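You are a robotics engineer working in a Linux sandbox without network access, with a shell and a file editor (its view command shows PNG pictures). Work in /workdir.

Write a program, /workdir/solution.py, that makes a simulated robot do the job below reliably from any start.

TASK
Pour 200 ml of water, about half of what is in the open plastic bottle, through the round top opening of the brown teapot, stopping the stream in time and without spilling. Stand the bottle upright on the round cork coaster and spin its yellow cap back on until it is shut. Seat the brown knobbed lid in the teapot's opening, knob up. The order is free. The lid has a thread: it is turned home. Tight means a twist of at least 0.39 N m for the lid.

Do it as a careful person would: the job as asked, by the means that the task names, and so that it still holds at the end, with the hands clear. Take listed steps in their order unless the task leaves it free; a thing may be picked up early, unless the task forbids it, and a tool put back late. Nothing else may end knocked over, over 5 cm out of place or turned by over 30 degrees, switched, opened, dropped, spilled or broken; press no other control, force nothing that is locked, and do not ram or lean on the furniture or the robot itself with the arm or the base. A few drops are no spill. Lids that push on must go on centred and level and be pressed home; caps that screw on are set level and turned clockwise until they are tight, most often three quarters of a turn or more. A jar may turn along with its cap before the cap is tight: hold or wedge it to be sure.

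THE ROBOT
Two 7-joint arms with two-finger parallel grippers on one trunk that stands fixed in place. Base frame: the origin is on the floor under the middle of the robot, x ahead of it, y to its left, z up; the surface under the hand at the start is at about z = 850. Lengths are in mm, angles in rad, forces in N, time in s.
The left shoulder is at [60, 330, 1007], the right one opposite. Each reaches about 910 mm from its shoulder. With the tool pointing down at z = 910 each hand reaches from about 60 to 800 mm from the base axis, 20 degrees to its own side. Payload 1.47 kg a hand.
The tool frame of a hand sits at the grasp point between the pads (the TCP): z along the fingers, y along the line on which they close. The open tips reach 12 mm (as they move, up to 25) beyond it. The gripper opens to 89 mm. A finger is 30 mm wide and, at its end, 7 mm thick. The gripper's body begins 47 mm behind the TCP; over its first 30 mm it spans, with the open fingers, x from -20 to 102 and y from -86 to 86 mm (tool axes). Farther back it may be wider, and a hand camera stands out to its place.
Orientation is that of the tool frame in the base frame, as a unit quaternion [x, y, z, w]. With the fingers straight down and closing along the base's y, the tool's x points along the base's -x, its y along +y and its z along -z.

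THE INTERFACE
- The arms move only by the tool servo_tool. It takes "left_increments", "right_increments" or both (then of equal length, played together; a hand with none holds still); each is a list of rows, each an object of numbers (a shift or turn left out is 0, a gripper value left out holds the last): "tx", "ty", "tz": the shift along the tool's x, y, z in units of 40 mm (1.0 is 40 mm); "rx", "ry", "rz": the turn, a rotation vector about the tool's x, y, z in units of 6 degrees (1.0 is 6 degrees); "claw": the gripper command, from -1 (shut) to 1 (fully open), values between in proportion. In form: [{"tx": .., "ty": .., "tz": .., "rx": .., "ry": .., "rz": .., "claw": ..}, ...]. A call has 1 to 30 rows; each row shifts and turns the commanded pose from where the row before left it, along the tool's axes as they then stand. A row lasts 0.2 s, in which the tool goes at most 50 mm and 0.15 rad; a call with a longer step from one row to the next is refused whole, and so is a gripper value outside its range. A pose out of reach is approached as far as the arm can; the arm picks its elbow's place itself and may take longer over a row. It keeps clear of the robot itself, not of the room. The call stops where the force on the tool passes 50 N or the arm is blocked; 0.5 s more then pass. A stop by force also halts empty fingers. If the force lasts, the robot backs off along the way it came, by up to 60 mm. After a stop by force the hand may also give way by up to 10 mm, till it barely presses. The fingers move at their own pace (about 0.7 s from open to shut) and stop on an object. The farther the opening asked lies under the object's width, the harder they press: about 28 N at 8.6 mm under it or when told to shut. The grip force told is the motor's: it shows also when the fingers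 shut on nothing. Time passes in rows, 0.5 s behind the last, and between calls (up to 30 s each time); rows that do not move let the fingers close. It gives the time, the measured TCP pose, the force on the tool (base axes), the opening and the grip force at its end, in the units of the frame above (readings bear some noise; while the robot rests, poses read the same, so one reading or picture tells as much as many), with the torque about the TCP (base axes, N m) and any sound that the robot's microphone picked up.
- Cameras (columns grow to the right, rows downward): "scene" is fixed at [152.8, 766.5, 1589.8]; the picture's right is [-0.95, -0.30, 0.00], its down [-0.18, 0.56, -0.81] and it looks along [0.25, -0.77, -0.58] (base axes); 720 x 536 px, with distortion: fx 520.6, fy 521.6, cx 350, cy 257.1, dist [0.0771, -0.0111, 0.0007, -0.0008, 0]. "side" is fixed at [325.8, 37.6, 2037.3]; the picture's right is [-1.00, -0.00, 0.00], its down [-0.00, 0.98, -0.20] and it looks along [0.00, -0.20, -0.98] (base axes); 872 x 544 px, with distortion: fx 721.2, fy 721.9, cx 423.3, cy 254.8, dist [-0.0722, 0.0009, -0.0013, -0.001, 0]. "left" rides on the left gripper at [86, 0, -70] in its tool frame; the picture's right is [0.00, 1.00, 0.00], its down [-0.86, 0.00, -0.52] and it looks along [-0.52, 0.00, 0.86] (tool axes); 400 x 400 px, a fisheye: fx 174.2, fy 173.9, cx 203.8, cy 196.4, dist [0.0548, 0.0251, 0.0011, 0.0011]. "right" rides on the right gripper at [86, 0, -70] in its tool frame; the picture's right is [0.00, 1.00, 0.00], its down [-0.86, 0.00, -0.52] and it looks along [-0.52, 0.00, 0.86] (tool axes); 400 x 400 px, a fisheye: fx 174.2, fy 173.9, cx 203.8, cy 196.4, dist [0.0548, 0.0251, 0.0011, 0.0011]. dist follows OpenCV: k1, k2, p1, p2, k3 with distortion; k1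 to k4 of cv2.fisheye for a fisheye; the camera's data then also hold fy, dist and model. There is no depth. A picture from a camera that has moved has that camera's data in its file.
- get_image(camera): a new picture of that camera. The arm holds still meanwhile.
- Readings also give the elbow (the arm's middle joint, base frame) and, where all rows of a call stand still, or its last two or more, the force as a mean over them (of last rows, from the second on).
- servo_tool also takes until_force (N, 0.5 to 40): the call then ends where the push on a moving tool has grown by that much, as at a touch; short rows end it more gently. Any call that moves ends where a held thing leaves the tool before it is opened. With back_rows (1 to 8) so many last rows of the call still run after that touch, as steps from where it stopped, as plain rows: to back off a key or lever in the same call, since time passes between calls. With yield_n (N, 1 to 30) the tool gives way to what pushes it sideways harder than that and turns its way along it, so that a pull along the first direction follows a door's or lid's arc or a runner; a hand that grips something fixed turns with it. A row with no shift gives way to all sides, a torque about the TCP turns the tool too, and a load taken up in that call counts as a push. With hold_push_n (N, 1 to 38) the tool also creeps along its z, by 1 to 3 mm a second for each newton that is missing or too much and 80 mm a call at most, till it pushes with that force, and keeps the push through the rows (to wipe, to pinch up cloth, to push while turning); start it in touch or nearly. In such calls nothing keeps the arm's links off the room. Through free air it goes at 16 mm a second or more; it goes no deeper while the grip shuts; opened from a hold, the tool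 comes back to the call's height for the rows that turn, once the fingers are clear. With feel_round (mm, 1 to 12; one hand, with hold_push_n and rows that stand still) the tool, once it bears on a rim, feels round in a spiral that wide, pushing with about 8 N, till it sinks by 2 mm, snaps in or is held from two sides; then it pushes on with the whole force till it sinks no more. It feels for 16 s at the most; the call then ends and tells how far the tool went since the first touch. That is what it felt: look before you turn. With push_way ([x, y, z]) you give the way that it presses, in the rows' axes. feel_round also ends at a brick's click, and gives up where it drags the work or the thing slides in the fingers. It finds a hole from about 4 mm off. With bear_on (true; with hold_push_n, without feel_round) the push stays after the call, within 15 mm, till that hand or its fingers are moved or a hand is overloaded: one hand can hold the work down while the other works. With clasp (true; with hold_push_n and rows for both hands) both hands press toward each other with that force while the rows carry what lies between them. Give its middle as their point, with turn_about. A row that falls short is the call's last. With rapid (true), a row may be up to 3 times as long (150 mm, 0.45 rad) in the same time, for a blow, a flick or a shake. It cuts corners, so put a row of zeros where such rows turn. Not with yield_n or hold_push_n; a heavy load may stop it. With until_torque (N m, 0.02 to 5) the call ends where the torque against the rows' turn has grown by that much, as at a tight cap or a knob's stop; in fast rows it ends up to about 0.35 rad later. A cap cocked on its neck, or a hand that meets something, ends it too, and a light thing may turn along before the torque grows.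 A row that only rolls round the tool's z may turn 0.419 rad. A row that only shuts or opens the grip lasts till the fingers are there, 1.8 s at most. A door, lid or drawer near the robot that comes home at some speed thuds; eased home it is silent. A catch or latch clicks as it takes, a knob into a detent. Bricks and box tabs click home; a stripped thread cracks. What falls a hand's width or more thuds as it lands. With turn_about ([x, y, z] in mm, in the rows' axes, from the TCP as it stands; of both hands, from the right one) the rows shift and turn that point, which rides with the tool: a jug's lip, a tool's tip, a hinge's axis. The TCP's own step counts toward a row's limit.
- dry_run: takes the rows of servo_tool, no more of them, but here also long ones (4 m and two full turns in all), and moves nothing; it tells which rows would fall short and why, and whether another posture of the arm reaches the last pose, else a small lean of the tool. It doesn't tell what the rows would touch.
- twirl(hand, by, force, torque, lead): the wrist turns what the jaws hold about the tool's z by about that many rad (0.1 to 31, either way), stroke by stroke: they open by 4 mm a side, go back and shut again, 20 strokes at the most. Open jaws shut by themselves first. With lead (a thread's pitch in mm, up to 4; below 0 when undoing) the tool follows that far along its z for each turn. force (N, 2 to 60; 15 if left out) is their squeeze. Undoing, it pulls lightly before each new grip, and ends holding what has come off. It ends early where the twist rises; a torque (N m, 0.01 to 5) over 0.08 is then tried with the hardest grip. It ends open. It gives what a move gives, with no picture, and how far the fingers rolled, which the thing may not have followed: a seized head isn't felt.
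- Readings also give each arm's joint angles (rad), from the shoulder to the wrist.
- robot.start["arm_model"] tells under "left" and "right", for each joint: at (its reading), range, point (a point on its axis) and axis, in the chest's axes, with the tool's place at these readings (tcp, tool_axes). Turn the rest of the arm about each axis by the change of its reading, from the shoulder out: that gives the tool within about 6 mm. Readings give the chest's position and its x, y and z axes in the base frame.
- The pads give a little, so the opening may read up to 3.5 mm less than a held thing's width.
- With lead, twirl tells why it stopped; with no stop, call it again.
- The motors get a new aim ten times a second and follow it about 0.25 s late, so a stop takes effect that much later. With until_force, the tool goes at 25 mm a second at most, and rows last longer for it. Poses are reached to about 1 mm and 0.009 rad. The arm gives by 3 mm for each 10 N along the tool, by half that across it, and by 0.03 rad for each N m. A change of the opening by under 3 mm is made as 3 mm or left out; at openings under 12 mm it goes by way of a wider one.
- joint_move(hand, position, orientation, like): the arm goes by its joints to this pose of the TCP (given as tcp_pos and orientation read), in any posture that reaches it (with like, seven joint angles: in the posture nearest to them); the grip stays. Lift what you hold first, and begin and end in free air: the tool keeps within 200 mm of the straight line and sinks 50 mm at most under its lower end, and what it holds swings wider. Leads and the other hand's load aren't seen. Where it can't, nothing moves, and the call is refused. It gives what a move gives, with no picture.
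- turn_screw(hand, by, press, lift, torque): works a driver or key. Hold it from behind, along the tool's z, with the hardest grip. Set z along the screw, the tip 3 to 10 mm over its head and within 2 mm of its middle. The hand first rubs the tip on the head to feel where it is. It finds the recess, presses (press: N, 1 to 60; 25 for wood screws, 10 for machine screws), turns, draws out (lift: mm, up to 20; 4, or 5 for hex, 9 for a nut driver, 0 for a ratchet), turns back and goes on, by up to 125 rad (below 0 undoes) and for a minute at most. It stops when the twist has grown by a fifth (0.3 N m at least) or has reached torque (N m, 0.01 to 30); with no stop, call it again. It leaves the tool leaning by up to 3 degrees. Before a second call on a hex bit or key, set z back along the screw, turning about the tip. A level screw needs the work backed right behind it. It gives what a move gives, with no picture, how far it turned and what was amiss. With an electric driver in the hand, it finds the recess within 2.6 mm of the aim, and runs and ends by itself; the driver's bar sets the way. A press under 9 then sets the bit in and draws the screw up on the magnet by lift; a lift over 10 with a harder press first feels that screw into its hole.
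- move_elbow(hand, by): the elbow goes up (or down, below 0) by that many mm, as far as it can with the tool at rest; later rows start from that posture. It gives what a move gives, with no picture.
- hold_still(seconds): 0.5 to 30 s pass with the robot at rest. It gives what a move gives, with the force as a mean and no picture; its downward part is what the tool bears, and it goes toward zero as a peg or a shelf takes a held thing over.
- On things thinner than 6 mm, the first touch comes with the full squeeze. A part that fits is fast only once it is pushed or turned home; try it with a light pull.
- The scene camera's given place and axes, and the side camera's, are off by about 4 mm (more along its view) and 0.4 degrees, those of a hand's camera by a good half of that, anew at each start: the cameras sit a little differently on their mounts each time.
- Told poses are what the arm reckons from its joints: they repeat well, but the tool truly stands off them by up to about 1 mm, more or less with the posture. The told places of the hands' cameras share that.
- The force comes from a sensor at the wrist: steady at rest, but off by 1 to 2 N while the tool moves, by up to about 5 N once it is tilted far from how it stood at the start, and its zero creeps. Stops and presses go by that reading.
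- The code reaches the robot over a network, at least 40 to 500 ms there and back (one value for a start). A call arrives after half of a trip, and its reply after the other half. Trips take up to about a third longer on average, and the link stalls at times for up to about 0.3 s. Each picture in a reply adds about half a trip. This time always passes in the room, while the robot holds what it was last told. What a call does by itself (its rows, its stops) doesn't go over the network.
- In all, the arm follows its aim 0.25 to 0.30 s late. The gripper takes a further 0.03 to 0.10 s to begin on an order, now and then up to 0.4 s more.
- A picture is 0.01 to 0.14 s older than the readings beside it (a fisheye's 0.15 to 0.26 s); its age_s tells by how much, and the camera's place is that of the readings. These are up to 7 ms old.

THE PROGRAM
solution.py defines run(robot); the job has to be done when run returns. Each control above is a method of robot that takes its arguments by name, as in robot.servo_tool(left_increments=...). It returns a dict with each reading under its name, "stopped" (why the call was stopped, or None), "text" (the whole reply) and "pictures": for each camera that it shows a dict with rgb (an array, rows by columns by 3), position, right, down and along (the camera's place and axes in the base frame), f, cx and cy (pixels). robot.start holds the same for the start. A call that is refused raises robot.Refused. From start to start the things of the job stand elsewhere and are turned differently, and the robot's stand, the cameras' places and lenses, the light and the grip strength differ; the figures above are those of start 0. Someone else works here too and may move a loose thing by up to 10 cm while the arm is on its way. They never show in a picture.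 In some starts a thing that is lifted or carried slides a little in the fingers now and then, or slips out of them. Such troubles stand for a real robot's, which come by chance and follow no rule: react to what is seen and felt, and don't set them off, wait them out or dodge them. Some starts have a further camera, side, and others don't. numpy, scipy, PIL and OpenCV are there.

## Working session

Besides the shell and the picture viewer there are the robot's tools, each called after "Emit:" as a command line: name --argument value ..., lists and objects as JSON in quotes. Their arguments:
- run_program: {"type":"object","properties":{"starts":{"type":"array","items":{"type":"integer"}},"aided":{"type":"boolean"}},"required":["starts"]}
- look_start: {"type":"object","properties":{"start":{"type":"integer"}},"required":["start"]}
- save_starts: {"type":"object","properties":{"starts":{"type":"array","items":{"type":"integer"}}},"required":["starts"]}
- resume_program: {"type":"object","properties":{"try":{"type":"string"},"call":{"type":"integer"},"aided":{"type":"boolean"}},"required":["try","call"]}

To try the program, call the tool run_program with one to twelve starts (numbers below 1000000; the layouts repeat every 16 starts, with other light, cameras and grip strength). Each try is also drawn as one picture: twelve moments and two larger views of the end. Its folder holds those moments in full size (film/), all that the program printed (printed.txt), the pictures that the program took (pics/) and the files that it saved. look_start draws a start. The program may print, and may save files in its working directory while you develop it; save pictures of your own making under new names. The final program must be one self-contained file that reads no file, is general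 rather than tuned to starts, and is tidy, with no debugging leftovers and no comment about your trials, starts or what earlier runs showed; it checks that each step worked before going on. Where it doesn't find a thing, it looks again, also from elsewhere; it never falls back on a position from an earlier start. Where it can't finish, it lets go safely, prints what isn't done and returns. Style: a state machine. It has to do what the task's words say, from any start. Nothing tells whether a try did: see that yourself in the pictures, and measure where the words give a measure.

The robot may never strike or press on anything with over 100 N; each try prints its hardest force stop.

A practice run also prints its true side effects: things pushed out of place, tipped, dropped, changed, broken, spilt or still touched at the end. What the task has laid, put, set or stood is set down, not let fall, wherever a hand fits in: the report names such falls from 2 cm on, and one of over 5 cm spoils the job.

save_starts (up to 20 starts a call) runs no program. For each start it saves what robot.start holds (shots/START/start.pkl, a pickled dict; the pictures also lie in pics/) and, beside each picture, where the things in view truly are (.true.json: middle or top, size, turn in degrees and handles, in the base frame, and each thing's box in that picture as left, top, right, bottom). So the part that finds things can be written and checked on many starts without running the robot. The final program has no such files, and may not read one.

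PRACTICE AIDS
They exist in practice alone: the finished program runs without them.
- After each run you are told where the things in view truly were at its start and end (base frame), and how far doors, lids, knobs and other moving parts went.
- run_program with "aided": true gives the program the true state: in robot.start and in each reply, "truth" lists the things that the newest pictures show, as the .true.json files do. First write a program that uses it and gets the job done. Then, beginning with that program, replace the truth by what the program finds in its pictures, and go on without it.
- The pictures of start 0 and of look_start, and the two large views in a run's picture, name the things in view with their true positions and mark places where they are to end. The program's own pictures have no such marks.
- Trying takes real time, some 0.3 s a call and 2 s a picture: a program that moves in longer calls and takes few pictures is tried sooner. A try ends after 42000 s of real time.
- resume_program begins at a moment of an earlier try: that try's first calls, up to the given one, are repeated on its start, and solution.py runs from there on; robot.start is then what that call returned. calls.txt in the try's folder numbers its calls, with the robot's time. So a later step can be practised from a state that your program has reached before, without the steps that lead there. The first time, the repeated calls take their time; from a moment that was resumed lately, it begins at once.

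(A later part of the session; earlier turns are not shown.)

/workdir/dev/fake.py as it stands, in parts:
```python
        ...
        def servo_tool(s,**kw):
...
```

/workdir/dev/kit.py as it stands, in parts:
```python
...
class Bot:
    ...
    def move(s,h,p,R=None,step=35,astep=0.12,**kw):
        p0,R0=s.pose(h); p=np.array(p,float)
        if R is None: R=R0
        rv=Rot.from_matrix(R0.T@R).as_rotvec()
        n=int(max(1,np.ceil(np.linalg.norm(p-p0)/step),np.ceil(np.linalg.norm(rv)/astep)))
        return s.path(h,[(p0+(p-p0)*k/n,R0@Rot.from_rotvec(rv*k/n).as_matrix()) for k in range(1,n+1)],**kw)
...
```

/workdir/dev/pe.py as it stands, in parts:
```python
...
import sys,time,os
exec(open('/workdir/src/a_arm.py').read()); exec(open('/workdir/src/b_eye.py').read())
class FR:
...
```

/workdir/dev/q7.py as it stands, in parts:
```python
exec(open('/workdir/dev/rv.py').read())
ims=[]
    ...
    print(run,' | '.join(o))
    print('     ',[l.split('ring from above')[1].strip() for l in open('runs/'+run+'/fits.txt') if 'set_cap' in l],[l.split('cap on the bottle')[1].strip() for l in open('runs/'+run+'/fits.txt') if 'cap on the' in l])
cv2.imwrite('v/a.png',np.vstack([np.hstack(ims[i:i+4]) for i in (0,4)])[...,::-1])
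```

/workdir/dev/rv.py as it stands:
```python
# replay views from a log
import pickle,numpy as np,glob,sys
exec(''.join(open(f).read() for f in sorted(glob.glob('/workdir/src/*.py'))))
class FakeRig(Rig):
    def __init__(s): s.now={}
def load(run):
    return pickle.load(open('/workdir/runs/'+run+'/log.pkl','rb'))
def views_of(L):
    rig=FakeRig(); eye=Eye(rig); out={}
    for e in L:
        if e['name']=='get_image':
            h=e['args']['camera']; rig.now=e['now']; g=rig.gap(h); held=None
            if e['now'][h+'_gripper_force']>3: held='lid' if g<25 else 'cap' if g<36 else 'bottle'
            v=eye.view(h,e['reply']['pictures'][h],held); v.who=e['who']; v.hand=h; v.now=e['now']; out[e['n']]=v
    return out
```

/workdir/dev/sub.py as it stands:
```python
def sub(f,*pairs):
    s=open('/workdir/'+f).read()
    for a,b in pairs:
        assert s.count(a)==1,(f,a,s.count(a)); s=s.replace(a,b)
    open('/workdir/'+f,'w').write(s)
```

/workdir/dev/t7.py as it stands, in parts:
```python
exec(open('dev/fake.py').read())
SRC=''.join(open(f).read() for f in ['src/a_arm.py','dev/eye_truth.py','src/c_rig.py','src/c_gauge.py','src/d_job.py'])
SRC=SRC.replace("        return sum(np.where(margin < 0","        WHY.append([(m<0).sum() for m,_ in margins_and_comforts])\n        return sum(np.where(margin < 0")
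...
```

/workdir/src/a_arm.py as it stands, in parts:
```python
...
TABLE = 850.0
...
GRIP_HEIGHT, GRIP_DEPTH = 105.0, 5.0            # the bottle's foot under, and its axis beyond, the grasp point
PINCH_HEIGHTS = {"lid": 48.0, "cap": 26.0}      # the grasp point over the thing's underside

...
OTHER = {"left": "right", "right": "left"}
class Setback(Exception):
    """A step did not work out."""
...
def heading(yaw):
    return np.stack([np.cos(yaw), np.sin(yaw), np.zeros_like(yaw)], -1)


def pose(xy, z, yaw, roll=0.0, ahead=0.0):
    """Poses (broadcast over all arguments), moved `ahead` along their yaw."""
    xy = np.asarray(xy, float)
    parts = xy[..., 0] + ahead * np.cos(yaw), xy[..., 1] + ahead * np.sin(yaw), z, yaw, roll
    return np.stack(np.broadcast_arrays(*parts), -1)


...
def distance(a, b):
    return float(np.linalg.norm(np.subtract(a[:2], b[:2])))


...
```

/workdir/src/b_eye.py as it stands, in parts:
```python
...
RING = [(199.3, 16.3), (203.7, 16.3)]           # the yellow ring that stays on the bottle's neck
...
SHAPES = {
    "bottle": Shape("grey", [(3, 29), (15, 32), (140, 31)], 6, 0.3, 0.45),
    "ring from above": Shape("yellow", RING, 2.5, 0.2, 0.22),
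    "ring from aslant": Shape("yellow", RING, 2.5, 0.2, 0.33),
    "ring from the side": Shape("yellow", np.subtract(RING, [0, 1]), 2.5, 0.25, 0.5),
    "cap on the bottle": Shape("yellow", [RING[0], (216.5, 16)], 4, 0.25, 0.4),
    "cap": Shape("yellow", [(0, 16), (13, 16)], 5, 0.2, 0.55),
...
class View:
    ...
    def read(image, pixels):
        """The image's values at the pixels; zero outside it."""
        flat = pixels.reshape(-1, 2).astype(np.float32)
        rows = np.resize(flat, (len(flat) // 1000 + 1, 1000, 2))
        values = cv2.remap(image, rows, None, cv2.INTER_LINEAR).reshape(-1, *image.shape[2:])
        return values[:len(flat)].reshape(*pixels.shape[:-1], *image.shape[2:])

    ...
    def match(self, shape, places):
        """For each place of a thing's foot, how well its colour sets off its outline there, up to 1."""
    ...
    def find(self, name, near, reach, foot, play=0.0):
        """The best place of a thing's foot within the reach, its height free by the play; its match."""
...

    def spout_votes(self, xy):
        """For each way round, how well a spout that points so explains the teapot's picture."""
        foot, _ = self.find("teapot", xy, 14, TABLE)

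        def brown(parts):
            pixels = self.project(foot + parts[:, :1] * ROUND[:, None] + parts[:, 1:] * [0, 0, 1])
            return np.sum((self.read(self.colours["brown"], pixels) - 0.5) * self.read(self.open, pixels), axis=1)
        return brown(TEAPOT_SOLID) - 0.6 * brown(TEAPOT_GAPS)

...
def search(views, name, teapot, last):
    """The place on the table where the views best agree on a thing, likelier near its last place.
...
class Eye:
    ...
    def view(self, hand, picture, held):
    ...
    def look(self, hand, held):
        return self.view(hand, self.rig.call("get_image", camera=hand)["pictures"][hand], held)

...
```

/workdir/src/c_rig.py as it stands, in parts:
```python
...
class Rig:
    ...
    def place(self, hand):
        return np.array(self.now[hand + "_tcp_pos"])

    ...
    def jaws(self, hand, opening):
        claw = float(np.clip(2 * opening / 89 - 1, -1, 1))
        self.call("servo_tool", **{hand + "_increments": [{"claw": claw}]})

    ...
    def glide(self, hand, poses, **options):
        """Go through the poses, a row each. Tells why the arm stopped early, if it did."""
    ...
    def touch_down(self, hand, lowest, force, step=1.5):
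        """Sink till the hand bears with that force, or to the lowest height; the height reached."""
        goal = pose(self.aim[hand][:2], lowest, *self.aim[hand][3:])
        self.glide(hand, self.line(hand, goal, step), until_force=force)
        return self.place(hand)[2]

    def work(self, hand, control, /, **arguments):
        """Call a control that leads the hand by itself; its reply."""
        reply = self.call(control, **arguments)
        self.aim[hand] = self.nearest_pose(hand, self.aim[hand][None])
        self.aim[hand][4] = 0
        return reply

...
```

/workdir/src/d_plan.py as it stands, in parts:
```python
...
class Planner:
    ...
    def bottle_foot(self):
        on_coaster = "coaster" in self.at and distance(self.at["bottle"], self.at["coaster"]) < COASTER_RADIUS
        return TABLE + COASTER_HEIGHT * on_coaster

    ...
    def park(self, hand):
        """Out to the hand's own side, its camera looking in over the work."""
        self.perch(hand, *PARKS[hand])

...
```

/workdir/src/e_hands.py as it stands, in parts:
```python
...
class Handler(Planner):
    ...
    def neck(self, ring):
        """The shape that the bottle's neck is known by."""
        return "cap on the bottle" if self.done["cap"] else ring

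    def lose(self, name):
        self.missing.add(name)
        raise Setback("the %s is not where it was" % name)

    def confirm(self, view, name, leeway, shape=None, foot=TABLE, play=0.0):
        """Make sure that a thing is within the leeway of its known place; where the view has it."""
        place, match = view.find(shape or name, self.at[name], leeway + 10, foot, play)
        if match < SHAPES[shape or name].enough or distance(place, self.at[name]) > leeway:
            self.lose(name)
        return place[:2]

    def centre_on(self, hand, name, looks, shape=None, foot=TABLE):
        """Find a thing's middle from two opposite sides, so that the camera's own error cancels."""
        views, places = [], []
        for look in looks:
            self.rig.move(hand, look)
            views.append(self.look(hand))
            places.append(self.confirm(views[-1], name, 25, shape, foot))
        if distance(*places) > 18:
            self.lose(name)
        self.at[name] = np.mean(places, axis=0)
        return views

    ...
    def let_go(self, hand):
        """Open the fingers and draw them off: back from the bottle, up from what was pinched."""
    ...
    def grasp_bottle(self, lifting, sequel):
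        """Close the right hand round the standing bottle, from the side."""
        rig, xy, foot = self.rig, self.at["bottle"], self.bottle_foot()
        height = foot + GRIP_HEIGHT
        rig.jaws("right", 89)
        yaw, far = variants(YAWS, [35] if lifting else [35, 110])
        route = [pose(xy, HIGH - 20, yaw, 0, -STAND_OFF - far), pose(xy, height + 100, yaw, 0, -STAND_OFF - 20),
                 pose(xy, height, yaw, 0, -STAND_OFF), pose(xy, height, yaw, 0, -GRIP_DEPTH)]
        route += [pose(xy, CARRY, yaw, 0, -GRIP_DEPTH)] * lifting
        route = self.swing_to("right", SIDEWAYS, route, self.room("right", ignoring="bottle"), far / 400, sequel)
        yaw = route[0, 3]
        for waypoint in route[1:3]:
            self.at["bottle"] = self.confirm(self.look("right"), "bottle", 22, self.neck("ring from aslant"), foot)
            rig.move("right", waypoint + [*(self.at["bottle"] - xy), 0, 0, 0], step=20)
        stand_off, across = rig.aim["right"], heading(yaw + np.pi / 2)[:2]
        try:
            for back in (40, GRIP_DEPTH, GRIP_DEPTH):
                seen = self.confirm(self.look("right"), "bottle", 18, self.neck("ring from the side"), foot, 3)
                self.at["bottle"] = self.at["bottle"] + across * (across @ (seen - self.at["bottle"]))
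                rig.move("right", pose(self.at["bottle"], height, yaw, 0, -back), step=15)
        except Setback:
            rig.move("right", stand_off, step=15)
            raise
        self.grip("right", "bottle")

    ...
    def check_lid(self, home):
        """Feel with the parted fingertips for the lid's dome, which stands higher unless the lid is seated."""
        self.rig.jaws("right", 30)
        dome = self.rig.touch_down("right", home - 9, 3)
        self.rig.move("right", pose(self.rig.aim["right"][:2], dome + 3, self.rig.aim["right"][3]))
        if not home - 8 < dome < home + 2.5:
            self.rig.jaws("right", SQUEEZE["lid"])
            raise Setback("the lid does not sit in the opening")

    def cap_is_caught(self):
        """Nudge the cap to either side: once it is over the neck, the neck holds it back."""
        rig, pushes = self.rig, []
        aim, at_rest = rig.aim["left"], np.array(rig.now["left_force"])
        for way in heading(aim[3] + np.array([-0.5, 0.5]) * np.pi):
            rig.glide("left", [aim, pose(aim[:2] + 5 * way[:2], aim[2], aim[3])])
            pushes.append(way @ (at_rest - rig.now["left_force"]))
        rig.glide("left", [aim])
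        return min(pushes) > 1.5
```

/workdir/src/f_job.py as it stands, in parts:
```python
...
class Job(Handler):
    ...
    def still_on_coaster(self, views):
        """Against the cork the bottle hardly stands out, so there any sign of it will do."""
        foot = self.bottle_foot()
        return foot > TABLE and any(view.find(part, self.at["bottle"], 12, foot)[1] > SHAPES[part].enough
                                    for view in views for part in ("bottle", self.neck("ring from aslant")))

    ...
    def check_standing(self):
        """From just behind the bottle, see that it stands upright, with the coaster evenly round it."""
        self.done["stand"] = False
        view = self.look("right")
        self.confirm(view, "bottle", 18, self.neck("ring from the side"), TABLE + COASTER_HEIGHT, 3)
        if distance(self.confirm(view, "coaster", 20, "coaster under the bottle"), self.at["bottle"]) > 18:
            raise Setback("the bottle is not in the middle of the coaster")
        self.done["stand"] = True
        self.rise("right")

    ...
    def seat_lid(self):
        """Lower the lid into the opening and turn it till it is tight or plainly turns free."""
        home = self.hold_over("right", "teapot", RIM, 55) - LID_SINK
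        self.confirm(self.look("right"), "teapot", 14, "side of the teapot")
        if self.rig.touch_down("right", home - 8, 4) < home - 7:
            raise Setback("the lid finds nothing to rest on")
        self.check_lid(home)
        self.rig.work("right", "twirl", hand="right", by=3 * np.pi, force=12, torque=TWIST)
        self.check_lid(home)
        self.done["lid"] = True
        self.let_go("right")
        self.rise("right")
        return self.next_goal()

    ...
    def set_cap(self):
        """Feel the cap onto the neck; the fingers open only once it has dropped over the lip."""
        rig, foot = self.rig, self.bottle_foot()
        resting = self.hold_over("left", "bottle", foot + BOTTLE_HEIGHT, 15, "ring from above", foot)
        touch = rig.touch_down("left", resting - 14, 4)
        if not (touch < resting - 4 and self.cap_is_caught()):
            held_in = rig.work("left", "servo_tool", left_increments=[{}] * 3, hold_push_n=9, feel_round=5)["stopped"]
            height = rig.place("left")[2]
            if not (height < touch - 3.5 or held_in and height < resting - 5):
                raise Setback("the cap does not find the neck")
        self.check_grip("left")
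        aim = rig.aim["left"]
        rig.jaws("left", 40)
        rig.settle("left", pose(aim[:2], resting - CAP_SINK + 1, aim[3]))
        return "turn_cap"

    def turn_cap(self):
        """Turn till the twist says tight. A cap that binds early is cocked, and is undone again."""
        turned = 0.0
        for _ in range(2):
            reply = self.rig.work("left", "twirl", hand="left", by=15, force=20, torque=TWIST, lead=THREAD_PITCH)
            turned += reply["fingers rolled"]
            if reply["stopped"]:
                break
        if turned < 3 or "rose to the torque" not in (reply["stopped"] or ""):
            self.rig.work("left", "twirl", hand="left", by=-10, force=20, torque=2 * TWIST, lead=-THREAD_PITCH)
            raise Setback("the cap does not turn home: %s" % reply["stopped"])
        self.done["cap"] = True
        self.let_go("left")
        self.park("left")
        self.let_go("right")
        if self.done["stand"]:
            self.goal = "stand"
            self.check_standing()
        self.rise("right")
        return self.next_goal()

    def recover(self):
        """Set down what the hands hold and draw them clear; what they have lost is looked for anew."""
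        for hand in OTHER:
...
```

Emit:
resume_program --try "018_start2" --call 171 --aided true

```text
start 2: the program ran to its end; ended at 278 s after 24 calls; force stops 2, the hardest at 84 N; side effects: teapot lid is still touched; picture: runs/021_start2/film.png
truly, at the start (base frame, mm): water bottle middle [256.0, 122.0, 956.0], turned -62.0 degrees; teapot middle [421.0, -190.0, 909.0], turned 13.0 degrees; coaster middle [346.0, 436.0, 853.0], turned 30.0 degrees; teapot lid middle [201.0, -32.0, 870.0], turned 174.0 degrees; rubber stamp middle [480.0, 150.0, 889.0], turned -80.0 degrees; lid middle [280.0, 0.0, 856.0], turned -90.0 degrees; ink pad middle [530.0, 300.0, 858.0], turned -90.0 degrees
truly, at the end (base frame, mm): water bottle middle [344.0, 438.0, 962.0], turned -131.0 degrees; teapot middle [423.0, -190.0, 909.0], turned 12.0 degrees; coaster middle [346.0, 436.0, 853.0], turned 30.0 degrees; teapot lid middle [425.0, -191.0, 980.0], turned -39.0 degrees; stapled receipt bundle middle [341.0, -380.0, 865.0], turned -95.0 degrees; back blue clip middle [450.0, -451.0, 905.0], turned to 160.0 degrees (shut 0.0, open 160.0); lid middle [280.0, 0.0, 856.0], turned -90.0 degrees; clear plastic box middle [338.0, -447.0, 891.0], turned -92.0 degrees; voucher card middle [618.0, 0.0, 850.0], turned -87.0 degrees; front blue clip middle [226.0, -443.0, 905.0], turned to 160.0 degrees (shut 0.0, open 160.0); rubber stamp middle [480.0, 150.0, 889.0], turned -80.0 degrees; binder clip middle [600.0, 120.0, 858.0], turned -60.0 degrees; calculator middle [750.0, 60.0, 860.0], turned -82.0 degrees
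truly, parts that move: back blue clip turns from 0 (shut) to 160 (open) degrees: 160 at the start, 160 to 160 on the way, 160 at the end; front blue clip turns from 0 (shut) to 160 (open) degrees: 160 at the start, 160 to 160 on the way, 160 at the end
low shut 227.8 [425.4, -189.5, 1006.8] [0.2, 0.3, 0.6] 19.2 
low 230.4 [425.4, -189.1, 1006.5] [0.1, 0.8, 0.0] 19.2 
low 232.4 [425.5, -189.2, 1007.4] [0.0, 0.4, 2.5] 19.5 stopped in row 8 (right hand): the force on the tool passed its limit at 84 N (t
low 235.1 [424.9, -189.2, 1006.7] [0.1, 0.2, 0.1] 19.5 
low 236.7 [425.3, -189.9, 1006.9] [0.4, 0.6, 1.2] 19.5 stopped in row 6 (right hand): the force on the tool passed its limit at 50 N (t
low 239.3 [425.5, -190.3, 1006.7] [0.2, 0.8, 0.4] 19.5 
low 242.0 [425.2, -189.9, 1006.7] [0.1, 0.1, 0.0] 19.5 
high shut 244.8 [425.3, -189.6, 1009.8] [0.0, 0.3, 0.0] 19.5 
high 247.5 [425.3, -189.5, 1009.8] [0.5, 0.6, -0.1] 19.5 
high 250.1 [425.4, -189.5, 1009.7] [0.2, 0.2, 0.1] 19.5 
high 252.8 [425.2, -189.4, 1009.6] [0.2, 0.5, -0.1] 19.5 
high 255.4 [425.0, -189.7, 1009.7] [1.7, 1.5, 0.3] 19.5 
high 258.0 [425.4, -189.7, 1009.5] [0.2, 0.4, 0.1] 19.5 
high 260.6 [425.4, -189.5, 1009.5] [0.2, 1.5, 0.2] 19.5 
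lifted shut 262.2 [425.5, -189.6, 1011.6] [0.3, 0.6, -0.7] 19.5 
lifted 265.0 [425.3, -189.8, 1011.6] [0.4, 0.8, -0.6] 19.5 
lifted 267.6 [425.4, -189.7, 1010.9] [0.0, 0.2, -0.7] 19.5 
lifted 270.2 [425.3, -189.9, 1011.9] [0.2, 0.3, -0.8] 19.5 
lifted 272.8 [425.6, -189.8, 1010.8] [0.2, 0.4, -0.9] 19.5 
lifted 275.4 [425.4, -190.2, 1011.0] [0.6, 0.5, -0.9] 19.5 
lifted 278.0 [425.4, -189.9, 1011.1] [0.2, 0.5, -0.9] 19.5
```

```bash
cd /workdir && cat > solution.py <<'E'
import re
def run(robot):
    now=dict(robot.start)
    def S(rows,**k):
        r=robot.servo_tool(right_increments=rows,**k); now.update(r); return r
    def z(h):
        for _ in range(2): S([{'tz':(now['right_tcp_pos'][2]-h)/40}])
    j0=now['right_joint angles'][6]
    def sweep(t):
        o=[]
        for i in range(4):
            d=j0+(2.6 if i%2==0 else 0)-now['right_joint angles'][6]
            r=S([{'rz':d/22/0.10472}]*22); m=re.search(r'at (\d+) N',r['stopped'] or '')
            o.append((m.group(1) if m else '-',r['right_force'][2]))
        print(t,now['right_tcp_pos'],o)
    for k in range(5):
        for t,g,h in (('low',1006.5,1006.5),('high',1010.5,1010.5),('high pressed',1011.5,1010.5),('lifted',1010.5,1012.5)):
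            S([{'claw':2*30/89-1}]); z(g); S([{'claw':-1}])
            if h!=g: z(h)
            sweep(t)
E
```

```text
(no output)
```

Emit:
resume_program --try "018_start2" --call 171 --aided true

```text
start 2: the program ran to its end; ended at 714 s after 180 calls; force stops 2, the hardest at 50 N; side effects: teapot was pushed out of place; picture: runs/022_start2/film.png
truly, at the start (base frame, mm): water bottle middle [256.0, 122.0, 956.0], turned -62.0 degrees; teapot middle [421.0, -190.0, 909.0], turned 13.0 degrees; coaster middle [346.0, 436.0, 853.0], turned 30.0 degrees; teapot lid middle [201.0, -32.0, 870.0], turned 174.0 degrees; rubber stamp middle [480.0, 150.0, 889.0], turned -80.0 degrees; lid middle [280.0, 0.0, 856.0], turned -90.0 degrees; ink pad middle [530.0, 300.0, 858.0], turned -90.0 degrees
truly, at the end (base frame, mm): water bottle middle [344.0, 438.0, 962.0], turned -131.0 degrees; teapot middle [420.0, -170.0, 909.0], turned 47.0 degrees; coaster middle [346.0, 436.0, 853.0], turned 30.0 degrees; teapot lid middle [422.0, -164.0, 979.0], turned 25.0 degrees; stapled receipt bundle middle [341.0, -380.0, 865.0], turned -95.0 degrees; back blue clip middle [450.0, -451.0, 905.0], turned to 160.0 degrees (shut 0.0, open 160.0); lid middle [280.0, 0.0, 856.0], turned -90.0 degrees; clear plastic box middle [338.0, -447.0, 891.0], turned -92.0 degrees; voucher card middle [618.0, 0.0, 850.0], turned -87.0 degrees; front blue clip middle [226.0, -443.0, 905.0], turned to 160.0 degrees (shut 0.0, open 160.0); rubber stamp middle [480.0, 150.0, 889.0], turned -80.0 degrees; binder clip middle [600.0, 120.0, 858.0], turned -60.0 degrees; calculator middle [750.0, 60.0, 860.0], turned -82.0 degrees
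truly, parts that move: back blue clip turns from 0 (shut) to 160 (open) degrees: 160 at the start, 160 to 160 on the way, 160 at the end; front blue clip turns from 0 (shut) to 160 (open) degrees: 160 at the start, 160 to 160 on the way, 160 at the end
low [425.2, -189.6, 1007.5] [('-', -0.1), ('-', 0.0), ('-', 0.3), ('-', -0.6)]
high [425.2, -189.7, 1010.7] [('-', 0.1), ('-', -0.2), ('-', -0.1), ('-', -0.1)]
high pressed [425.6, -188.8, 1010.5] [('-', 0.3), ('-', -0.2), ('-', -0.3), ('-', -0.5)]
lifted [425.6, -189.6, 1012.2] [('-', -0.9), ('-', -1.2), ('-', -0.8), ('-', -1.1)]
low [425.3, -190.0, 1007.5] [('50', -1.0), ('-', -0.9), ('-', -0.8), ('-', -0.8)]
high [425.5, -190.0, 1009.9] [('-', -0.2), ('-', -0.2), ('-', -0.5), ('-', 0.0)]
high pressed [425.9, -189.7, 1009.5] [('-', 4.3), ('-', 5.2), ('-', 2.9), ('-', -0.4)]
lifted [425.4, -189.7, 1012.6] [('-', -1.1), ('-', -0.3), ('-', -1.0), ('-', -1.1)]
low [424.4, -188.9, 1006.6] [('50', -0.2), ('-', -0.4), ('-', -0.5), ('-', -0.4)]
high [424.5, -188.5, 1010.5] [('-', 0.0), ('-', -0.4), ('-', -0.3), ('-', -0.1)]
high pressed [425.3, -189.0, 1008.3] [('-', 0.6), ('-', -0.3), ('-', -0.4), ('-', -0.2)]
lifted [425.6, -188.5, 1012.4] [('-', -0.8), ('-', -0.6), ('-', -1.1), ('-', -1.1)]
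low [425.3, -187.8, 1006.9] [('-', 1.4), ('-', 0.1), ('-', 1.2), ('-', 1.2)]
high [425.0, -189.3, 1010.5] [('-', -0.4), ('-', -0.6), ('-', -0.6), ('-', -0.5)]
high pressed [424.9, -188.0, 1007.5] [('-', 0.8), ('-', 0.0), ('-', -0.5), ('-', -0.3)]
lifted [424.6, -188.0, 1013.2] [('-', -1.7), ('-', 1.2), ('-', 0.2), ('-', 0.2)]
low [424.6, -188.4, 1007.3] [('-', -0.4), ('-', 1.1), ('-', -0.3), ('-', 0.1)]
high [425.1, -189.2, 1010.3] [('-', -0.3), ('-', -0.4), ('-', -0.3), ('-', -0.4)]
high pressed [424.8, -188.9, 1010.2] [('-', -0.3), ('-', -0.4), ('-', -0.4), ('-', -0.4)]
lifted [425.0, -189.5, 1013.2] [('-', -0.4), ('-', -0.6), ('-', -0.4), ('-', -0.2)]
```

```bash
cd /workdir && cat > dev/q8.py <<'E'
exec(open('/workdir/dev/rv.py').read())
V=views_of(load('018_start2'))
for r in (8,10,12,35): print(r,V[217].find('ring from above',[343.8,440.3],r,856))
E
OMP_NUM_THREADS=1 python3 dev/q8.py
cat > dev/fs.py <<'E'
# stats of fits by caller and shape
import glob,re,sys,collections,numpy as np
D=collections.defaultdict(list)
for pat in sys.argv[1:]:
  for f in sorted(glob.glob('/workdir/runs/%s/fits.txt'%pat)):
    for l in open(f):
        m=re.match(r'(\d+) (search \d+ views|\S+) (.*) (\[.*\]) (\S+) (\S+)$',l.strip())
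        if m: D[(m[2][:44],m[3])].append((float(m[5]),float(m[6]),f.split('/')[-2][4:]+':'+m[1]))
for k,v in D.items():
    a=np.array([x[:2] for x in v]); print('%-44s %-24s n%3d match min %.2f (%s) med %.2f | off med %.1f max %.1f (%s)'%(*k,len(v),a[:,0].min(),v[a[:,0].argmin()][2],np.median(a[:,0]),np.median(a[:,1]),a[:,1].max(),v[a[:,1].argmax()][2]))
E
python3 dev/fs.py '018*' 016_start0
```

```text
8 (array([345.988, 438.581, 856.   ]), np.float64(0.2302619792372643))
10 (array([345.988, 438.582, 856.   ]), np.float64(0.23019978135269362))
12 (array([355.8  , 442.175, 856.   ]), np.float64(0.26997771166992596))
35 (array([356.612, 442.018, 856.   ]), np.float64(0.2794802296296795))
search 3 views                               teapot                   n  9 match min 0.65 (start0:4) med 1.00 | off med 0.2 max 0.3 (start5:4)
search 3 views                               bottle                   n 10 match min 1.00 (start1:4) med 1.00 | off med 0.4 max 0.8 (start4:4)
search 3 views                               lid                      n 11 match min 0.82 (start0:4) med 1.00 | off med 0.5 max 0.7 (start7:172)
search 3 views                               coaster                  n  9 match min 0.83 (start0:4) med 1.00 | off med 0.4 max 0.7 (start0:4)
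search 3 views                               cap                      n  9 match min 0.73 (start0:4) med 1.00 | off med 0.2 max 0.6 (start0:4)
study_teapot/centre_on                       teapot                   n 20 match min 0.63 (start6:10) med 0.71 | off med 7.2 max 13.1 (start5:10)
study_teapot/<genexpr>/spout_votes           teapot                   n 20 match min 0.63 (start6:10) med 0.71 | off med 2.7 max 6.5 (start3:10)
take_bottle/grasp_bottle                     ring from aslant         n 20 match min 0.44 (start7:45) med 0.63 | off med 3.3 max 12.0 (start7:45)
take_bottle/grasp_bottle                     ring from the side       n 30 match min 0.78 (start6:19) med 0.88 | off med 3.2 max 9.2 (start3:19)
take_bottle/check_bottle/height_of_grip      ring from the side       n  9 match min 0.79 (start1:28) med 0.90 | off med 5.0 max 5.5 (start0:28)
pour/check_bottle/height_of_grip             ring from the side       n 18 match min 0.69 (start1:31) med 0.86 | off med 5.0 max 6.1 (start0:31)
pour                                         teapot                   n  9 match min 0.62 (start6:31) med 0.72 | off med 6.2 max 10.4 (start5:31)
pour                                         side of the teapot       n  9 match min 0.30 (start1:34) med 0.36 | off med 4.4 max 9.1 (start5:34)
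pour/dose/stream/check_bottle/height_of_grip ring from the side       n 55 match min 0.64 (start7:121) med 0.87 | off med 5.0 max 6.7 (start0:87)
pour/dose/stream                             side of the teapot       n 55 match min 0.24 (start2:84) med 0.36 | off med 4.7 max 8.4 (start0:87)
stand_bottle/carry_bottle/check_bottle/heigh ring from the side       n  9 match min 0.74 (start7:150) med 0.91 | off med 4.7 max 5.4 (start5:112)
stand_bottle                                 coaster                  n  9 match min 0.68 (start2:122) med 0.83 | off med 3.9 max 7.5 (start7:151)
stand_bottle/lower_bottle/check_bottle/heigh ring from the side       n  9 match min 0.76 (start7:153) med 0.91 | off med 5.1 max 5.5 (start5:115)
stand_bottle/check_standing                  ring from the side       n  9 match min 0.73 (start6:123) med 0.84 | off med 5.3 max 13.8 (start6:123)
stand_bottle/check_standing                  coaster under the bottle n  9 match min 0.58 (start6:123) med 0.62 | off med 3.7 max 7.4 (start0:120)
take_lid/pinch/centre_on                     lid                      n 22 match min 0.79 (start7:176) med 0.84 | off med 3.7 max 8.8 (start5:127)
take_lid/pinch                               lid                      n 20 match min 0.10 (start2:138) med 0.82 | off med 3.5 max 28.6 (start7:167)
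seat_lid/hold_over/centre_on                 teapot                   n 18 match min 0.65 (start6:145) med 0.71 | off med 3.4 max 11.4 (start0:142)
seat_lid                                     side of the teapot       n  9 match min 0.58 (start1:148) med 0.63 | off med 2.4 max 5.8 (start3:176)
take_cap/pinch/centre_on                     cap                      n 20 match min 0.87 (start2:184) med 0.94 | off med 4.5 max 7.2 (start2:252)
take_cap/pinch                               cap                      n 20 match min 0.79 (start8:175) med 0.94 | off med 2.5 max 5.5 (start7:220)
steady_bottle/grasp_bottle                   ring from aslant         n 20 match min 0.41 (start8:183) med 0.62 | off med 3.2 max 5.9 (start7:228)
steady_bottle/grasp_bottle                   ring from the side       n 30 match min 0.74 (start6:186) med 0.88 | off med 3.8 max 16.6 (start6:186)
set_cap/hold_over/centre_on                  ring from above          n 20 match min 0.28 (start2:217) med 0.48 | off med 3.5 max 13.0 (start2:217)
turn_cap/check_standing                      cap on the bottle        n  9 match min 0.46 (start7:261) med 0.92 | off med 7.4 max 17.2 (start7:261)
turn_cap/check_standing                      coaster under the bottle n  9 match min 0.56 (start6:214) med 0.60 | off med 2.8 max 8.2 (start6:214)
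recover/put_back/lower_bottle/check_bottle/h ring from the side       n  1 match min 0.92 (start2:229) med 0.92 | off med 5.0 max 5.0 (start2:229)
search 4 views                               bottle                   n  1 match min 0.00 (start4:6) med 0.00 | off med 1.0 max 1.0 (start4:6)
search 5 views                               bottle                   n  1 match min 1.00 (start4:8) med 1.00 | off med 0.8 max 0.8 (start4:8)
search 6 views                               bottle                   n  1 match min 1.00 (start4:10) med 1.00 | off med 0.6 max 0.6 (start4:10)
```

```bash
cd /workdir && python3 - <<'E'
exec(open('dev/sub.py').read())
sub('src/a_arm.py',('{"lid": 48.0, "cap": 26.0}','{"lid": 49.0, "cap": 26.0}'))
sub('src/b_eye.py',('[RING[0], (216.5, 16)], 4, 0.25, 0.4)','[RING[0], (216.5, 16)], 4, 0.25, 0.65)'))
sub('src/e_hands.py',
('''            places.append(self.confirm(views[-1], name, 25, shape, foot))
''','''            if name == self.held[OTHER[hand]]:
                places.append(views[-1].find(shape, self.at[name], 9, foot)[0][:2])
            else:
                places.append(self.confirm(views[-1], name, 25, shape, foot))
'''),
('''        if distance(*places) > 18:
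''','''        if distance(*places) > 22:
'''),
('''"bottle", 18, self.neck("ring from the side"), foot, 3)''','''"bottle", 25, self.neck("ring from the side"), foot, 3)'''),
('''        """Feel with the parted fingertips for the lid's dome, which stands higher unless the lid is seated."""
        self.rig.jaws("right", 30)
        dome = self.rig.touch_down("right", home - 9, 3)
        self.rig.move("right", pose(self.rig.aim["right"][:2], dome + 3, self.rig.aim["right"][3]))
        if not home - 8 < dome < home + 2.5:
''','''        """Feel with the parted fingertips for the lid's dome, which stands higher unless the lid is seated.

        They end round the knob and well over the dome, which they would catch on in turning.
        """
        self.rig.jaws("right", 30)
        dome = self.rig.touch_down("right", home - 10, 3)
        self.rig.move("right", pose(self.rig.aim["right"][:2], dome + 6.5, self.rig.aim["right"][3]))
        if not home - 9 < dome < home + 0.5:
'''),
('''        """Nudge the cap to either side: once it is over the neck, the neck holds it back."""
        rig, pushes = self.rig, []
        aim, at_rest = rig.aim["left"], np.array(rig.now["left_force"])
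        for way in heading(aim[3] + np.array([-0.5, 0.5]) * np.pi):
            rig.glide("left", [aim, pose(aim[:2] + 5 * way[:2], aim[2], aim[3])])
            pushes.append(way @ (at_rest - rig.now["left_force"]))
        rig.glide("left", [aim])
        return min(pushes) > 1.5
''','''        """Nudge the cap to and fro along the pads: once it is over the neck, the neck holds it back."""
        rig, pushes = self.rig, []
        aim, at_rest = rig.aim["left"], np.array(rig.now["left_force"])
        for way in heading(aim[3] + np.array([0, np.pi])):
            rig.glide("left", [aim, pose(aim[:2] + 5 * way[:2], aim[2], aim[3])])
            pushes.append(way @ (at_rest - rig.now["left_force"]))
            rig.glide("left", [aim])
        return min(pushes) > 1 and sum(pushes) > 4
'''))
sub('src/f_job.py',
('''"bottle", 18, self.neck("ring from the side"), TABLE''','''"bottle", 25, self.neck("ring from the side"), TABLE'''),
('by=3 * np.pi','by=7'),
('''        touch = rig.touch_down("left", resting - 14, 4)
        if not (touch < resting - 4 and self.cap_is_caught()):
            held_in = rig.work("left", "servo_tool", left_increments=[{}] * 3, hold_push_n=9, feel_round=5)["stopped"]
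            height = rig.place("left")[2]
            if not (height < touch - 3.5 or held_in and height < resting - 5):
                raise Setback("the cap does not find the neck")
''','''        touch = rig.touch_down("left", resting - 16, 4)
        if touch < resting - 14:
            raise Setback("the cap finds nothing to rest on")
        if touch > resting - 4 or not self.cap_is_caught():
            rig.work("left", "servo_tool", left_increments=[{}] * 3, hold_push_n=9, feel_round=5)
            if rig.place("left")[2] > touch - 3.5 or not self.cap_is_caught():
                raise Setback("the cap does not find the neck")
'''),
('''        self.done["cap"] = True
        self.let_go("left")
        self.park("left")
        self.let_go("right")
        if self.done["stand"]:
''','''        self.let_go("left")
        self.park("left")
        self.let_go("right")
        return "check_cap"

    def check_cap(self):
        self.done["cap"] = self.look("right").shows("cap on the bottle", self.at["bottle"], 30, self.bottle_foot(), 3)
        if not self.done["cap"]:
            self.lose("cap")
        if self.done["stand"]:
'''),
('''any(view.find(part, self.at["bottle"], 12, foot)[1] > SHAPES[part].enough
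''','''any(view.shows(part, self.at["bottle"], 12, foot)
'''),
('''            raise Setback("the cap does not turn home: %s" % reply["stopped"])
''','''            raise Setback("the cap does not turn home: %s" % reply["stopped"])
        self.done["cap"] = True
'''))
sub('src/b_eye.py',('''    def spout_votes(self, xy):''','''    def shows(self, name, *where):
        return self.find(name, *where)[1] > SHAPES[name].enough

    def spout_votes(self, xy):'''))
E
cat src/*.py dev/logwrap.py dev/x7.py > solution.py && python3 -c "import ast;ast.parse(open('solution.py').read())"; du -sh runs
```

```text
1.2G	runs
```

Emit:
run_program --starts '[7,9,10,11,12,13,14,15]'

```text
start 7: the program ran to its end; ended at 388 s after 222 calls; force stops 0; side effects: none; picture: runs/023_start7/film.png
truly, at the start (base frame, mm): water bottle middle [347.0, 101.0, 956.0], turned -60.0 degrees; teapot middle [471.0, -179.0, 909.0], turned -108.0 degrees; coaster middle [203.0, 336.0, 853.0], turned 108.0 degrees; teapot lid middle [206.0, -71.0, 870.0], turned 179.0 degrees; lid middle [280.0, -50.0, 856.0], turned -90.0 degrees; rubber stamp middle [480.0, 100.0, 889.0], turned -80.0 degrees
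truly, at the end (base frame, mm): water bottle middle [195.0, 341.0, 962.0], turned 15.0 degrees; teapot middle [471.0, -179.0, 909.0], turned -109.0 degrees; coaster middle [203.0, 336.0, 853.0], turned 108.0 degrees; teapot lid middle [470.0, -180.0, 979.0], turned -28.0 degrees; lid middle [195.0, 341.0, 1066.0], turned 123.0 degrees; ink pad middle [530.0, 250.0, 858.0], turned -90.0 degrees; rubber stamp middle [480.0, 100.0, 889.0], turned -80.0 degrees
truly, parts that move: back blue clip turns from 0 (shut) to 160 (open) degrees: 160 at the start, 160 to 160 on the way, 160 at the end; front blue clip turns from 0 (shut) to 160 (open) degrees: 160 at the start, 160 to 160 on the way, 160 at the end; printer feed button slides from 0 (shut) to 3 (open) mm: -0 at the start, -0 to -0 on the way, -0 at the end
poured about 198 ml
at {'teapot': [470.0, -183.0], 'bottle': [194.0, 342.0], 'lid': [206.0, -71.0], 'coaster': [202.0, 336.0], 'cap': [280.0, -51.0]} spout 70 rolled [6.999, 4.189] t 388

start 9: the program ran to its end; ended at 371 s after 232 calls; force stops 0; side effects: none; picture: runs/023_start9/film.png
truly, at the start (base frame, mm): water bottle middle [336.0, 24.0, 956.0], turned 116.0 degrees; teapot middle [493.0, -180.0, 909.0], turned -94.0 degrees; coaster middle [315.0, 209.0, 853.0], turned -65.0 degrees; teapot lid middle [195.0, -245.0, 870.0], turned -83.0 degrees; rubber stamp middle [480.0, 100.0, 889.0], turned -80.0 degrees; lid middle [280.0, -50.0, 856.0], turned -90.0 degrees; binder clip middle [600.0, 70.0, 858.0], turned -60.0 degrees; ink pad middle [530.0, 250.0, 858.0], turned -90.0 degrees; voucher card middle [618.0, -50.0, 850.0], turned -87.0 degrees
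truly, at the end (base frame, mm): water bottle middle [316.0, 210.0, 962.0], turned 104.0 degrees; teapot middle [494.0, -180.0, 909.0], turned -94.0 degrees; coaster middle [315.0, 210.0, 853.0], turned -65.0 degrees; teapot lid middle [495.0, -186.0, 979.0], turned 82.0 degrees; lid middle [316.0, 210.0, 1066.0], turned -119.0 degrees; rubber stamp middle [480.0, 100.0, 889.0], turned -80.0 degrees; ink pad middle [530.0, 250.0, 858.0], turned -90.0 degrees; binder clip middle [600.0, 70.0, 858.0], turned -60.0 degrees
truly, parts that move: back blue clip turns from 0 (shut) to 160 (open) degrees: 160 at the start, 160 to 160 on the way, 160 at the end; front blue clip turns from 0 (shut) to 160 (open) degrees: 160 at the start, 160 to 160 on the way, 160 at the end; printer feed button slides from 0 (shut) to 3 (open) mm: -0 at the start, -0 to -0 on the way, -0 at the end
take_lid: the lid is not where it was
poured about 203 ml
at {'teapot': [494.0, -185.0], 'bottle': [317.0, 213.0], 'lid': [206.0, -313.0], 'coaster': [315.0, 210.0], 'cap': [280.0, -50.0]} spout 90 rolled [6.999, 4.52] t 371

start 10: the program ran to its end; ended at 632 s after 385 calls; force stops 0; side effects: none; picture: runs/023_start10/film.png
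truly, at the start (base frame, mm): water bottle middle [199.0, 225.0, 956.0], turned 166.0 degrees; teapot middle [539.0, -192.0, 909.0], turned 178.0 degrees; coaster middle [341.0, 153.0, 853.0], turned 49.0 degrees; teapot lid middle [339.0, -184.0, 870.0], turned 29.0 degrees; lid middle [280.0, -50.0, 856.0], turned -90.0 degrees; rubber stamp middle [480.0, 100.0, 889.0], turned -80.0 degrees; ink pad middle [530.0, 250.0, 858.0], turned -90.0 degrees; binder clip middle [600.0, 70.0, 858.0], turned -60.0 degrees; voucher card middle [618.0, -50.0, 850.0], turned -87.0 degrees
truly, at the end (base frame, mm): water bottle middle [334.0, 154.0, 962.0], turned -165.0 degrees; teapot middle [537.0, -190.0, 909.0], turned 174.0 degrees; coaster middle [341.0, 153.0, 853.0], turned 49.0 degrees; teapot lid middle [535.0, -188.0, 979.0], turned 119.0 degrees; lid middle [334.0, 154.0, 1066.0], turned -155.0 degrees; rubber stamp middle [467.0, 112.0, 889.0], turned -81.0 degrees; ink pad middle [530.0, 250.0, 858.0], turned -90.0 degrees
truly, parts that move: back blue clip turns from 0 (shut) to 160 (open) degrees: 160 at the start, 160 to 160 on the way, 160 at the end; front blue clip turns from 0 (shut) to 160 (open) degrees: 160 at the start, 160 to 160 on the way, 160 at the end; printer feed button slides from 0 (shut) to 3 (open) mm: -0 at the start, -0 to -0 on the way, -0 at the end
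stand_bottle: the bottle is not where it was
take_bottle: the bottle is not where it was
set_cap: the cap finds nothing to rest on
set_cap: the cap finds nothing to rest on
poured about 201 ml
at {'teapot': [535.0, -192.0], 'bottle': [336.0, 155.0], 'lid': [339.0, -184.0], 'coaster': [339.0, 152.0], 'cap': [273.0, -52.0]} spout 0 rolled [6.999, 3.997] t 632

start 11: the program ran to its end; ended at 450 s after 283 calls; force stops 0; side effects: none; picture: runs/023_start11/film.png
truly, at the start (base frame, mm): water bottle middle [290.0, 105.0, 956.0], turned 55.0 degrees; teapot middle [425.0, -155.0, 909.0], turned 99.0 degrees; coaster middle [199.0, 230.0, 853.0], turned -27.0 degrees; teapot lid middle [213.0, -156.0, 870.0], turned 40.0 degrees; rubber stamp middle [480.0, 150.0, 889.0], turned -80.0 degrees; lid middle [280.0, 0.0, 856.0], turned -90.0 degrees; ink pad middle [530.0, 300.0, 858.0], turned -90.0 degrees; binder clip middle [600.0, 120.0, 858.0], turned -60.0 degrees
truly, at the end (base frame, mm): water bottle middle [196.0, 232.0, 962.0], turned 119.0 degrees; teapot middle [425.0, -154.0, 909.0], turned 97.0 degrees; coaster middle [199.0, 231.0, 853.0], turned -27.0 degrees; teapot lid middle [424.0, -147.0, 979.0], turned -175.0 degrees; lid middle [196.0, 232.0, 1066.0], turned -126.0 degrees; rubber stamp middle [480.0, 150.0, 889.0], turned -80.0 degrees
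truly, parts that move: back blue clip turns from 0 (shut) to 160 (open) degrees: 160 at the start, 160 to 160 on the way, 160 at the end; front blue clip turns from 0 (shut) to 160 (open) degrees: 160 at the start, 160 to 160 on the way, 160 at the end
set_cap: the cap finds nothing to rest on
poured about 201 ml
at {'teapot': [424.0, -151.0], 'bottle': [195.0, 234.0], 'lid': [213.0, -156.0], 'coaster': [199.0, 231.0], 'cap': [270.0, -2.0]} spout 280 rolled [6.999, 4.241] t 450

start 12: the program ran to its end; ended at 349 s after 223 calls; force stops 0; side effects: none; picture: runs/023_start12/film.png
truly, at the start (base frame, mm): water bottle middle [496.0, -10.0, 956.0], turned -6.0 degrees; teapot middle [661.0, -180.0, 909.0], turned 2.0 degrees; coaster middle [381.0, 287.0, 853.0], turned 174.0 degrees; teapot lid middle [259.0, -188.0, 870.0], turned -79.0 degrees
truly, at the end (base frame, mm): water bottle middle [381.0, 288.0, 962.0], turned 30.0 degrees; teapot middle [662.0, -182.0, 909.0], turned 1.0 degrees; coaster middle [381.0, 287.0, 853.0], turned 174.0 degrees; teapot lid middle [666.0, -184.0, 979.0], turned 80.0 degrees; lid middle [381.0, 288.0, 1066.0], turned -107.0 degrees; rubber stamp middle [530.0, 100.0, 889.0], turned -80.0 degrees; ink pad middle [580.0, 250.0, 858.0], turned -90.0 degrees; binder clip middle [650.0, 70.0, 858.0], turned -60.0 degrees; printer feed button middle [757.0, 270.0, 937.0], slid to -0.0 (shut 0.0, open 3.0)
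truly, parts that move: back blue clip turns from 0 (shut) to 160 (open) degrees: 160 at the start, 160 to 160 on the way, 160 at the end; front blue clip turns from 0 (shut) to 160 (open) degrees: 160 at the start, 160 to 160 on the way, 160 at the end; printer feed button slides from 0 (shut) to 3 (open) mm: -0 at the start, -0 to -0 on the way, -0 at the end
poured about 194 ml
at {'teapot': [664.0, -181.0], 'bottle': [381.0, 290.0], 'lid': [259.0, -188.0], 'coaster': [379.0, 288.0], 'cap': [330.0, -51.0]} spout 180 rolled [6.999, 4.538] t 349

start 13: the program ran to its end; ended at 384 s after 216 calls; force stops 0; side effects: none; picture: runs/023_start13/film.png
truly, at the start (base frame, mm): water bottle middle [376.0, -83.0, 956.0], turned -166.0 degrees; teapot middle [593.0, -244.0, 909.0], turned -162.0 degrees; coaster middle [348.0, 208.0, 853.0], turned 111.0 degrees; teapot lid middle [233.0, -197.0, 870.0], turned 173.0 degrees; lid middle [280.0, -50.0, 856.0], turned -90.0 degrees; rubber stamp middle [480.0, 100.0, 889.0], turned -80.0 degrees; binder clip middle [600.0, 70.0, 858.0], turned -60.0 degrees; ink pad middle [530.0, 250.0, 858.0], turned -90.0 degrees; voucher card middle [618.0, -50.0, 850.0], turned -87.0 degrees
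truly, at the end (base frame, mm): water bottle middle [344.0, 212.0, 962.0], turned -164.0 degrees; teapot middle [593.0, -244.0, 909.0], turned -163.0 degrees; coaster middle [348.0, 208.0, 853.0], turned 111.0 degrees; teapot lid middle [590.0, -247.0, 979.0], turned -8.0 degrees; lid middle [344.0, 212.0, 1066.0], turned -148.0 degrees; rubber stamp middle [480.0, 100.0, 889.0], turned -80.0 degrees; ink pad middle [530.0, 250.0, 858.0], turned -90.0 degrees; binder clip middle [600.0, 70.0, 858.0], turned -60.0 degrees; printer feed button middle [707.0, 270.0, 937.0], slid to -0.0 (shut 0.0, open 3.0); pen middle [670.0, 140.0, 855.0], turned -20.0 degrees
truly, parts that move: back blue clip turns from 0 (shut) to 160 (open) degrees: 160 at the start, 160 to 160 on the way, 160 at the end; front blue clip turns from 0 (shut) to 160 (open) degrees: 160 at the start, 160 to 160 on the way, 160 at the end; printer feed button slides from 0 (shut) to 3 (open) mm: -0 at the start, -0 to -0 on the way, -0 at the end
poured about 198 ml
at {'teapot': [590.0, -245.0], 'bottle': [344.0, 213.0], 'lid': [233.0, -197.0], 'coaster': [345.0, 208.0], 'cap': [280.0, -50.0]} spout 20 rolled [6.999, 4.555] t 384

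start 14: the program ran to its end; ended at 339 s after 223 calls; force stops 0; side effects: none; picture: runs/023_start14/film.png
truly, at the start (base frame, mm): water bottle middle [291.0, 78.0, 956.0], turned 11.0 degrees; teapot middle [417.0, -186.0, 909.0], turned 97.0 degrees; coaster middle [254.0, 392.0, 853.0], turned 20.0 degrees; teapot lid middle [272.0, -257.0, 870.0], turned 96.0 degrees; rubber stamp middle [480.0, 100.0, 889.0], turned -80.0 degrees; ink pad middle [530.0, 250.0, 858.0], turned -90.0 degrees; lid middle [280.0, -50.0, 856.0], turned -90.0 degrees
truly, at the end (base frame, mm): water bottle middle [250.0, 391.0, 962.0], turned -46.0 degrees; teapot middle [418.0, -185.0, 909.0], turned 97.0 degrees; coaster middle [253.0, 392.0, 853.0], turned 20.0 degrees; teapot lid middle [418.0, -184.0, 979.0], turned -117.0 degrees; lid middle [250.0, 391.0, 1066.0], turned -114.0 degrees; ink pad middle [530.0, 250.0, 858.0], turned -90.0 degrees; rubber stamp middle [480.0, 100.0, 889.0], turned -80.0 degrees
truly, parts that move: back blue clip turns from 0 (shut) to 160 (open) degrees: 160 at the start, 160 to 160 on the way, 160 at the end; front blue clip turns from 0 (shut) to 160 (open) degrees: 160 at the start, 160 to 160 on the way, 160 at the end; printer feed button slides from 0 (shut) to 3 (open) mm: -0 at the start, -0 to -0 on the way, -0 at the end
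poured about 218 ml
at {'teapot': [417.0, -183.0], 'bottle': [250.0, 391.0], 'lid': [273.0, -258.0], 'coaster': [253.0, 393.0], 'cap': [279.0, -50.0]} spout 280 rolled [6.999, 4.555] t 339

start 15: the program ran to its end; ended at 377 s after 219 calls; force stops 0; side effects: none; picture: runs/023_start15/film.png
truly, at the start (base frame, mm): water bottle middle [378.0, -2.0, 956.0], turned -94.0 degrees; teapot middle [624.0, -252.0, 909.0], turned 23.0 degrees; coaster middle [253.0, 302.0, 853.0], turned 139.0 degrees; teapot lid middle [285.0, -251.0, 870.0], turned -6.0 degrees; rubber stamp middle [480.0, 100.0, 889.0], turned -80.0 degrees; lid middle [280.0, -50.0, 856.0], turned -90.0 degrees; ink pad middle [530.0, 250.0, 858.0], turned -90.0 degrees; binder clip middle [600.0, 70.0, 858.0], turned -60.0 degrees
truly, at the end (base frame, mm): water bottle middle [253.0, 299.0, 962.0], turned -45.0 degrees; teapot middle [624.0, -251.0, 909.0], turned 21.0 degrees; coaster middle [253.0, 302.0, 853.0], turned 139.0 degrees; teapot lid middle [628.0, -249.0, 979.0], turned 121.0 degrees; lid middle [253.0, 299.0, 1066.0], turned -55.0 degrees; rubber stamp middle [480.0, 100.0, 889.0], turned -80.0 degrees; ink pad middle [530.0, 250.0, 858.0], turned -90.0 degrees
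truly, parts that move: back blue clip turns from 0 (shut) to 160 (open) degrees: 160 at the start, 160 to 160 on the way, 160 at the end; front blue clip turns from 0 (shut) to 160 (open) degrees: 160 at the start, 160 to 160 on the way, 160 at the end; printer feed button slides from 0 (shut) to 3 (open) mm: -0 at the start, -0 to -0 on the way, -0 at the end; left bar cupboard door turns from 0 (shut) to 108 (open) degrees: 0 at the start, 0 to 0 on the way, 0 at the end
poured about 199 ml
at {'teapot': [626.0, -250.0], 'bottle': [250.0, 302.0], 'lid': [285.0, -251.0], 'coaster': [253.0, 300.0], 'cap': [279.0, -49.0]} spout 200 rolled [6.999, 4.433] t 377
```

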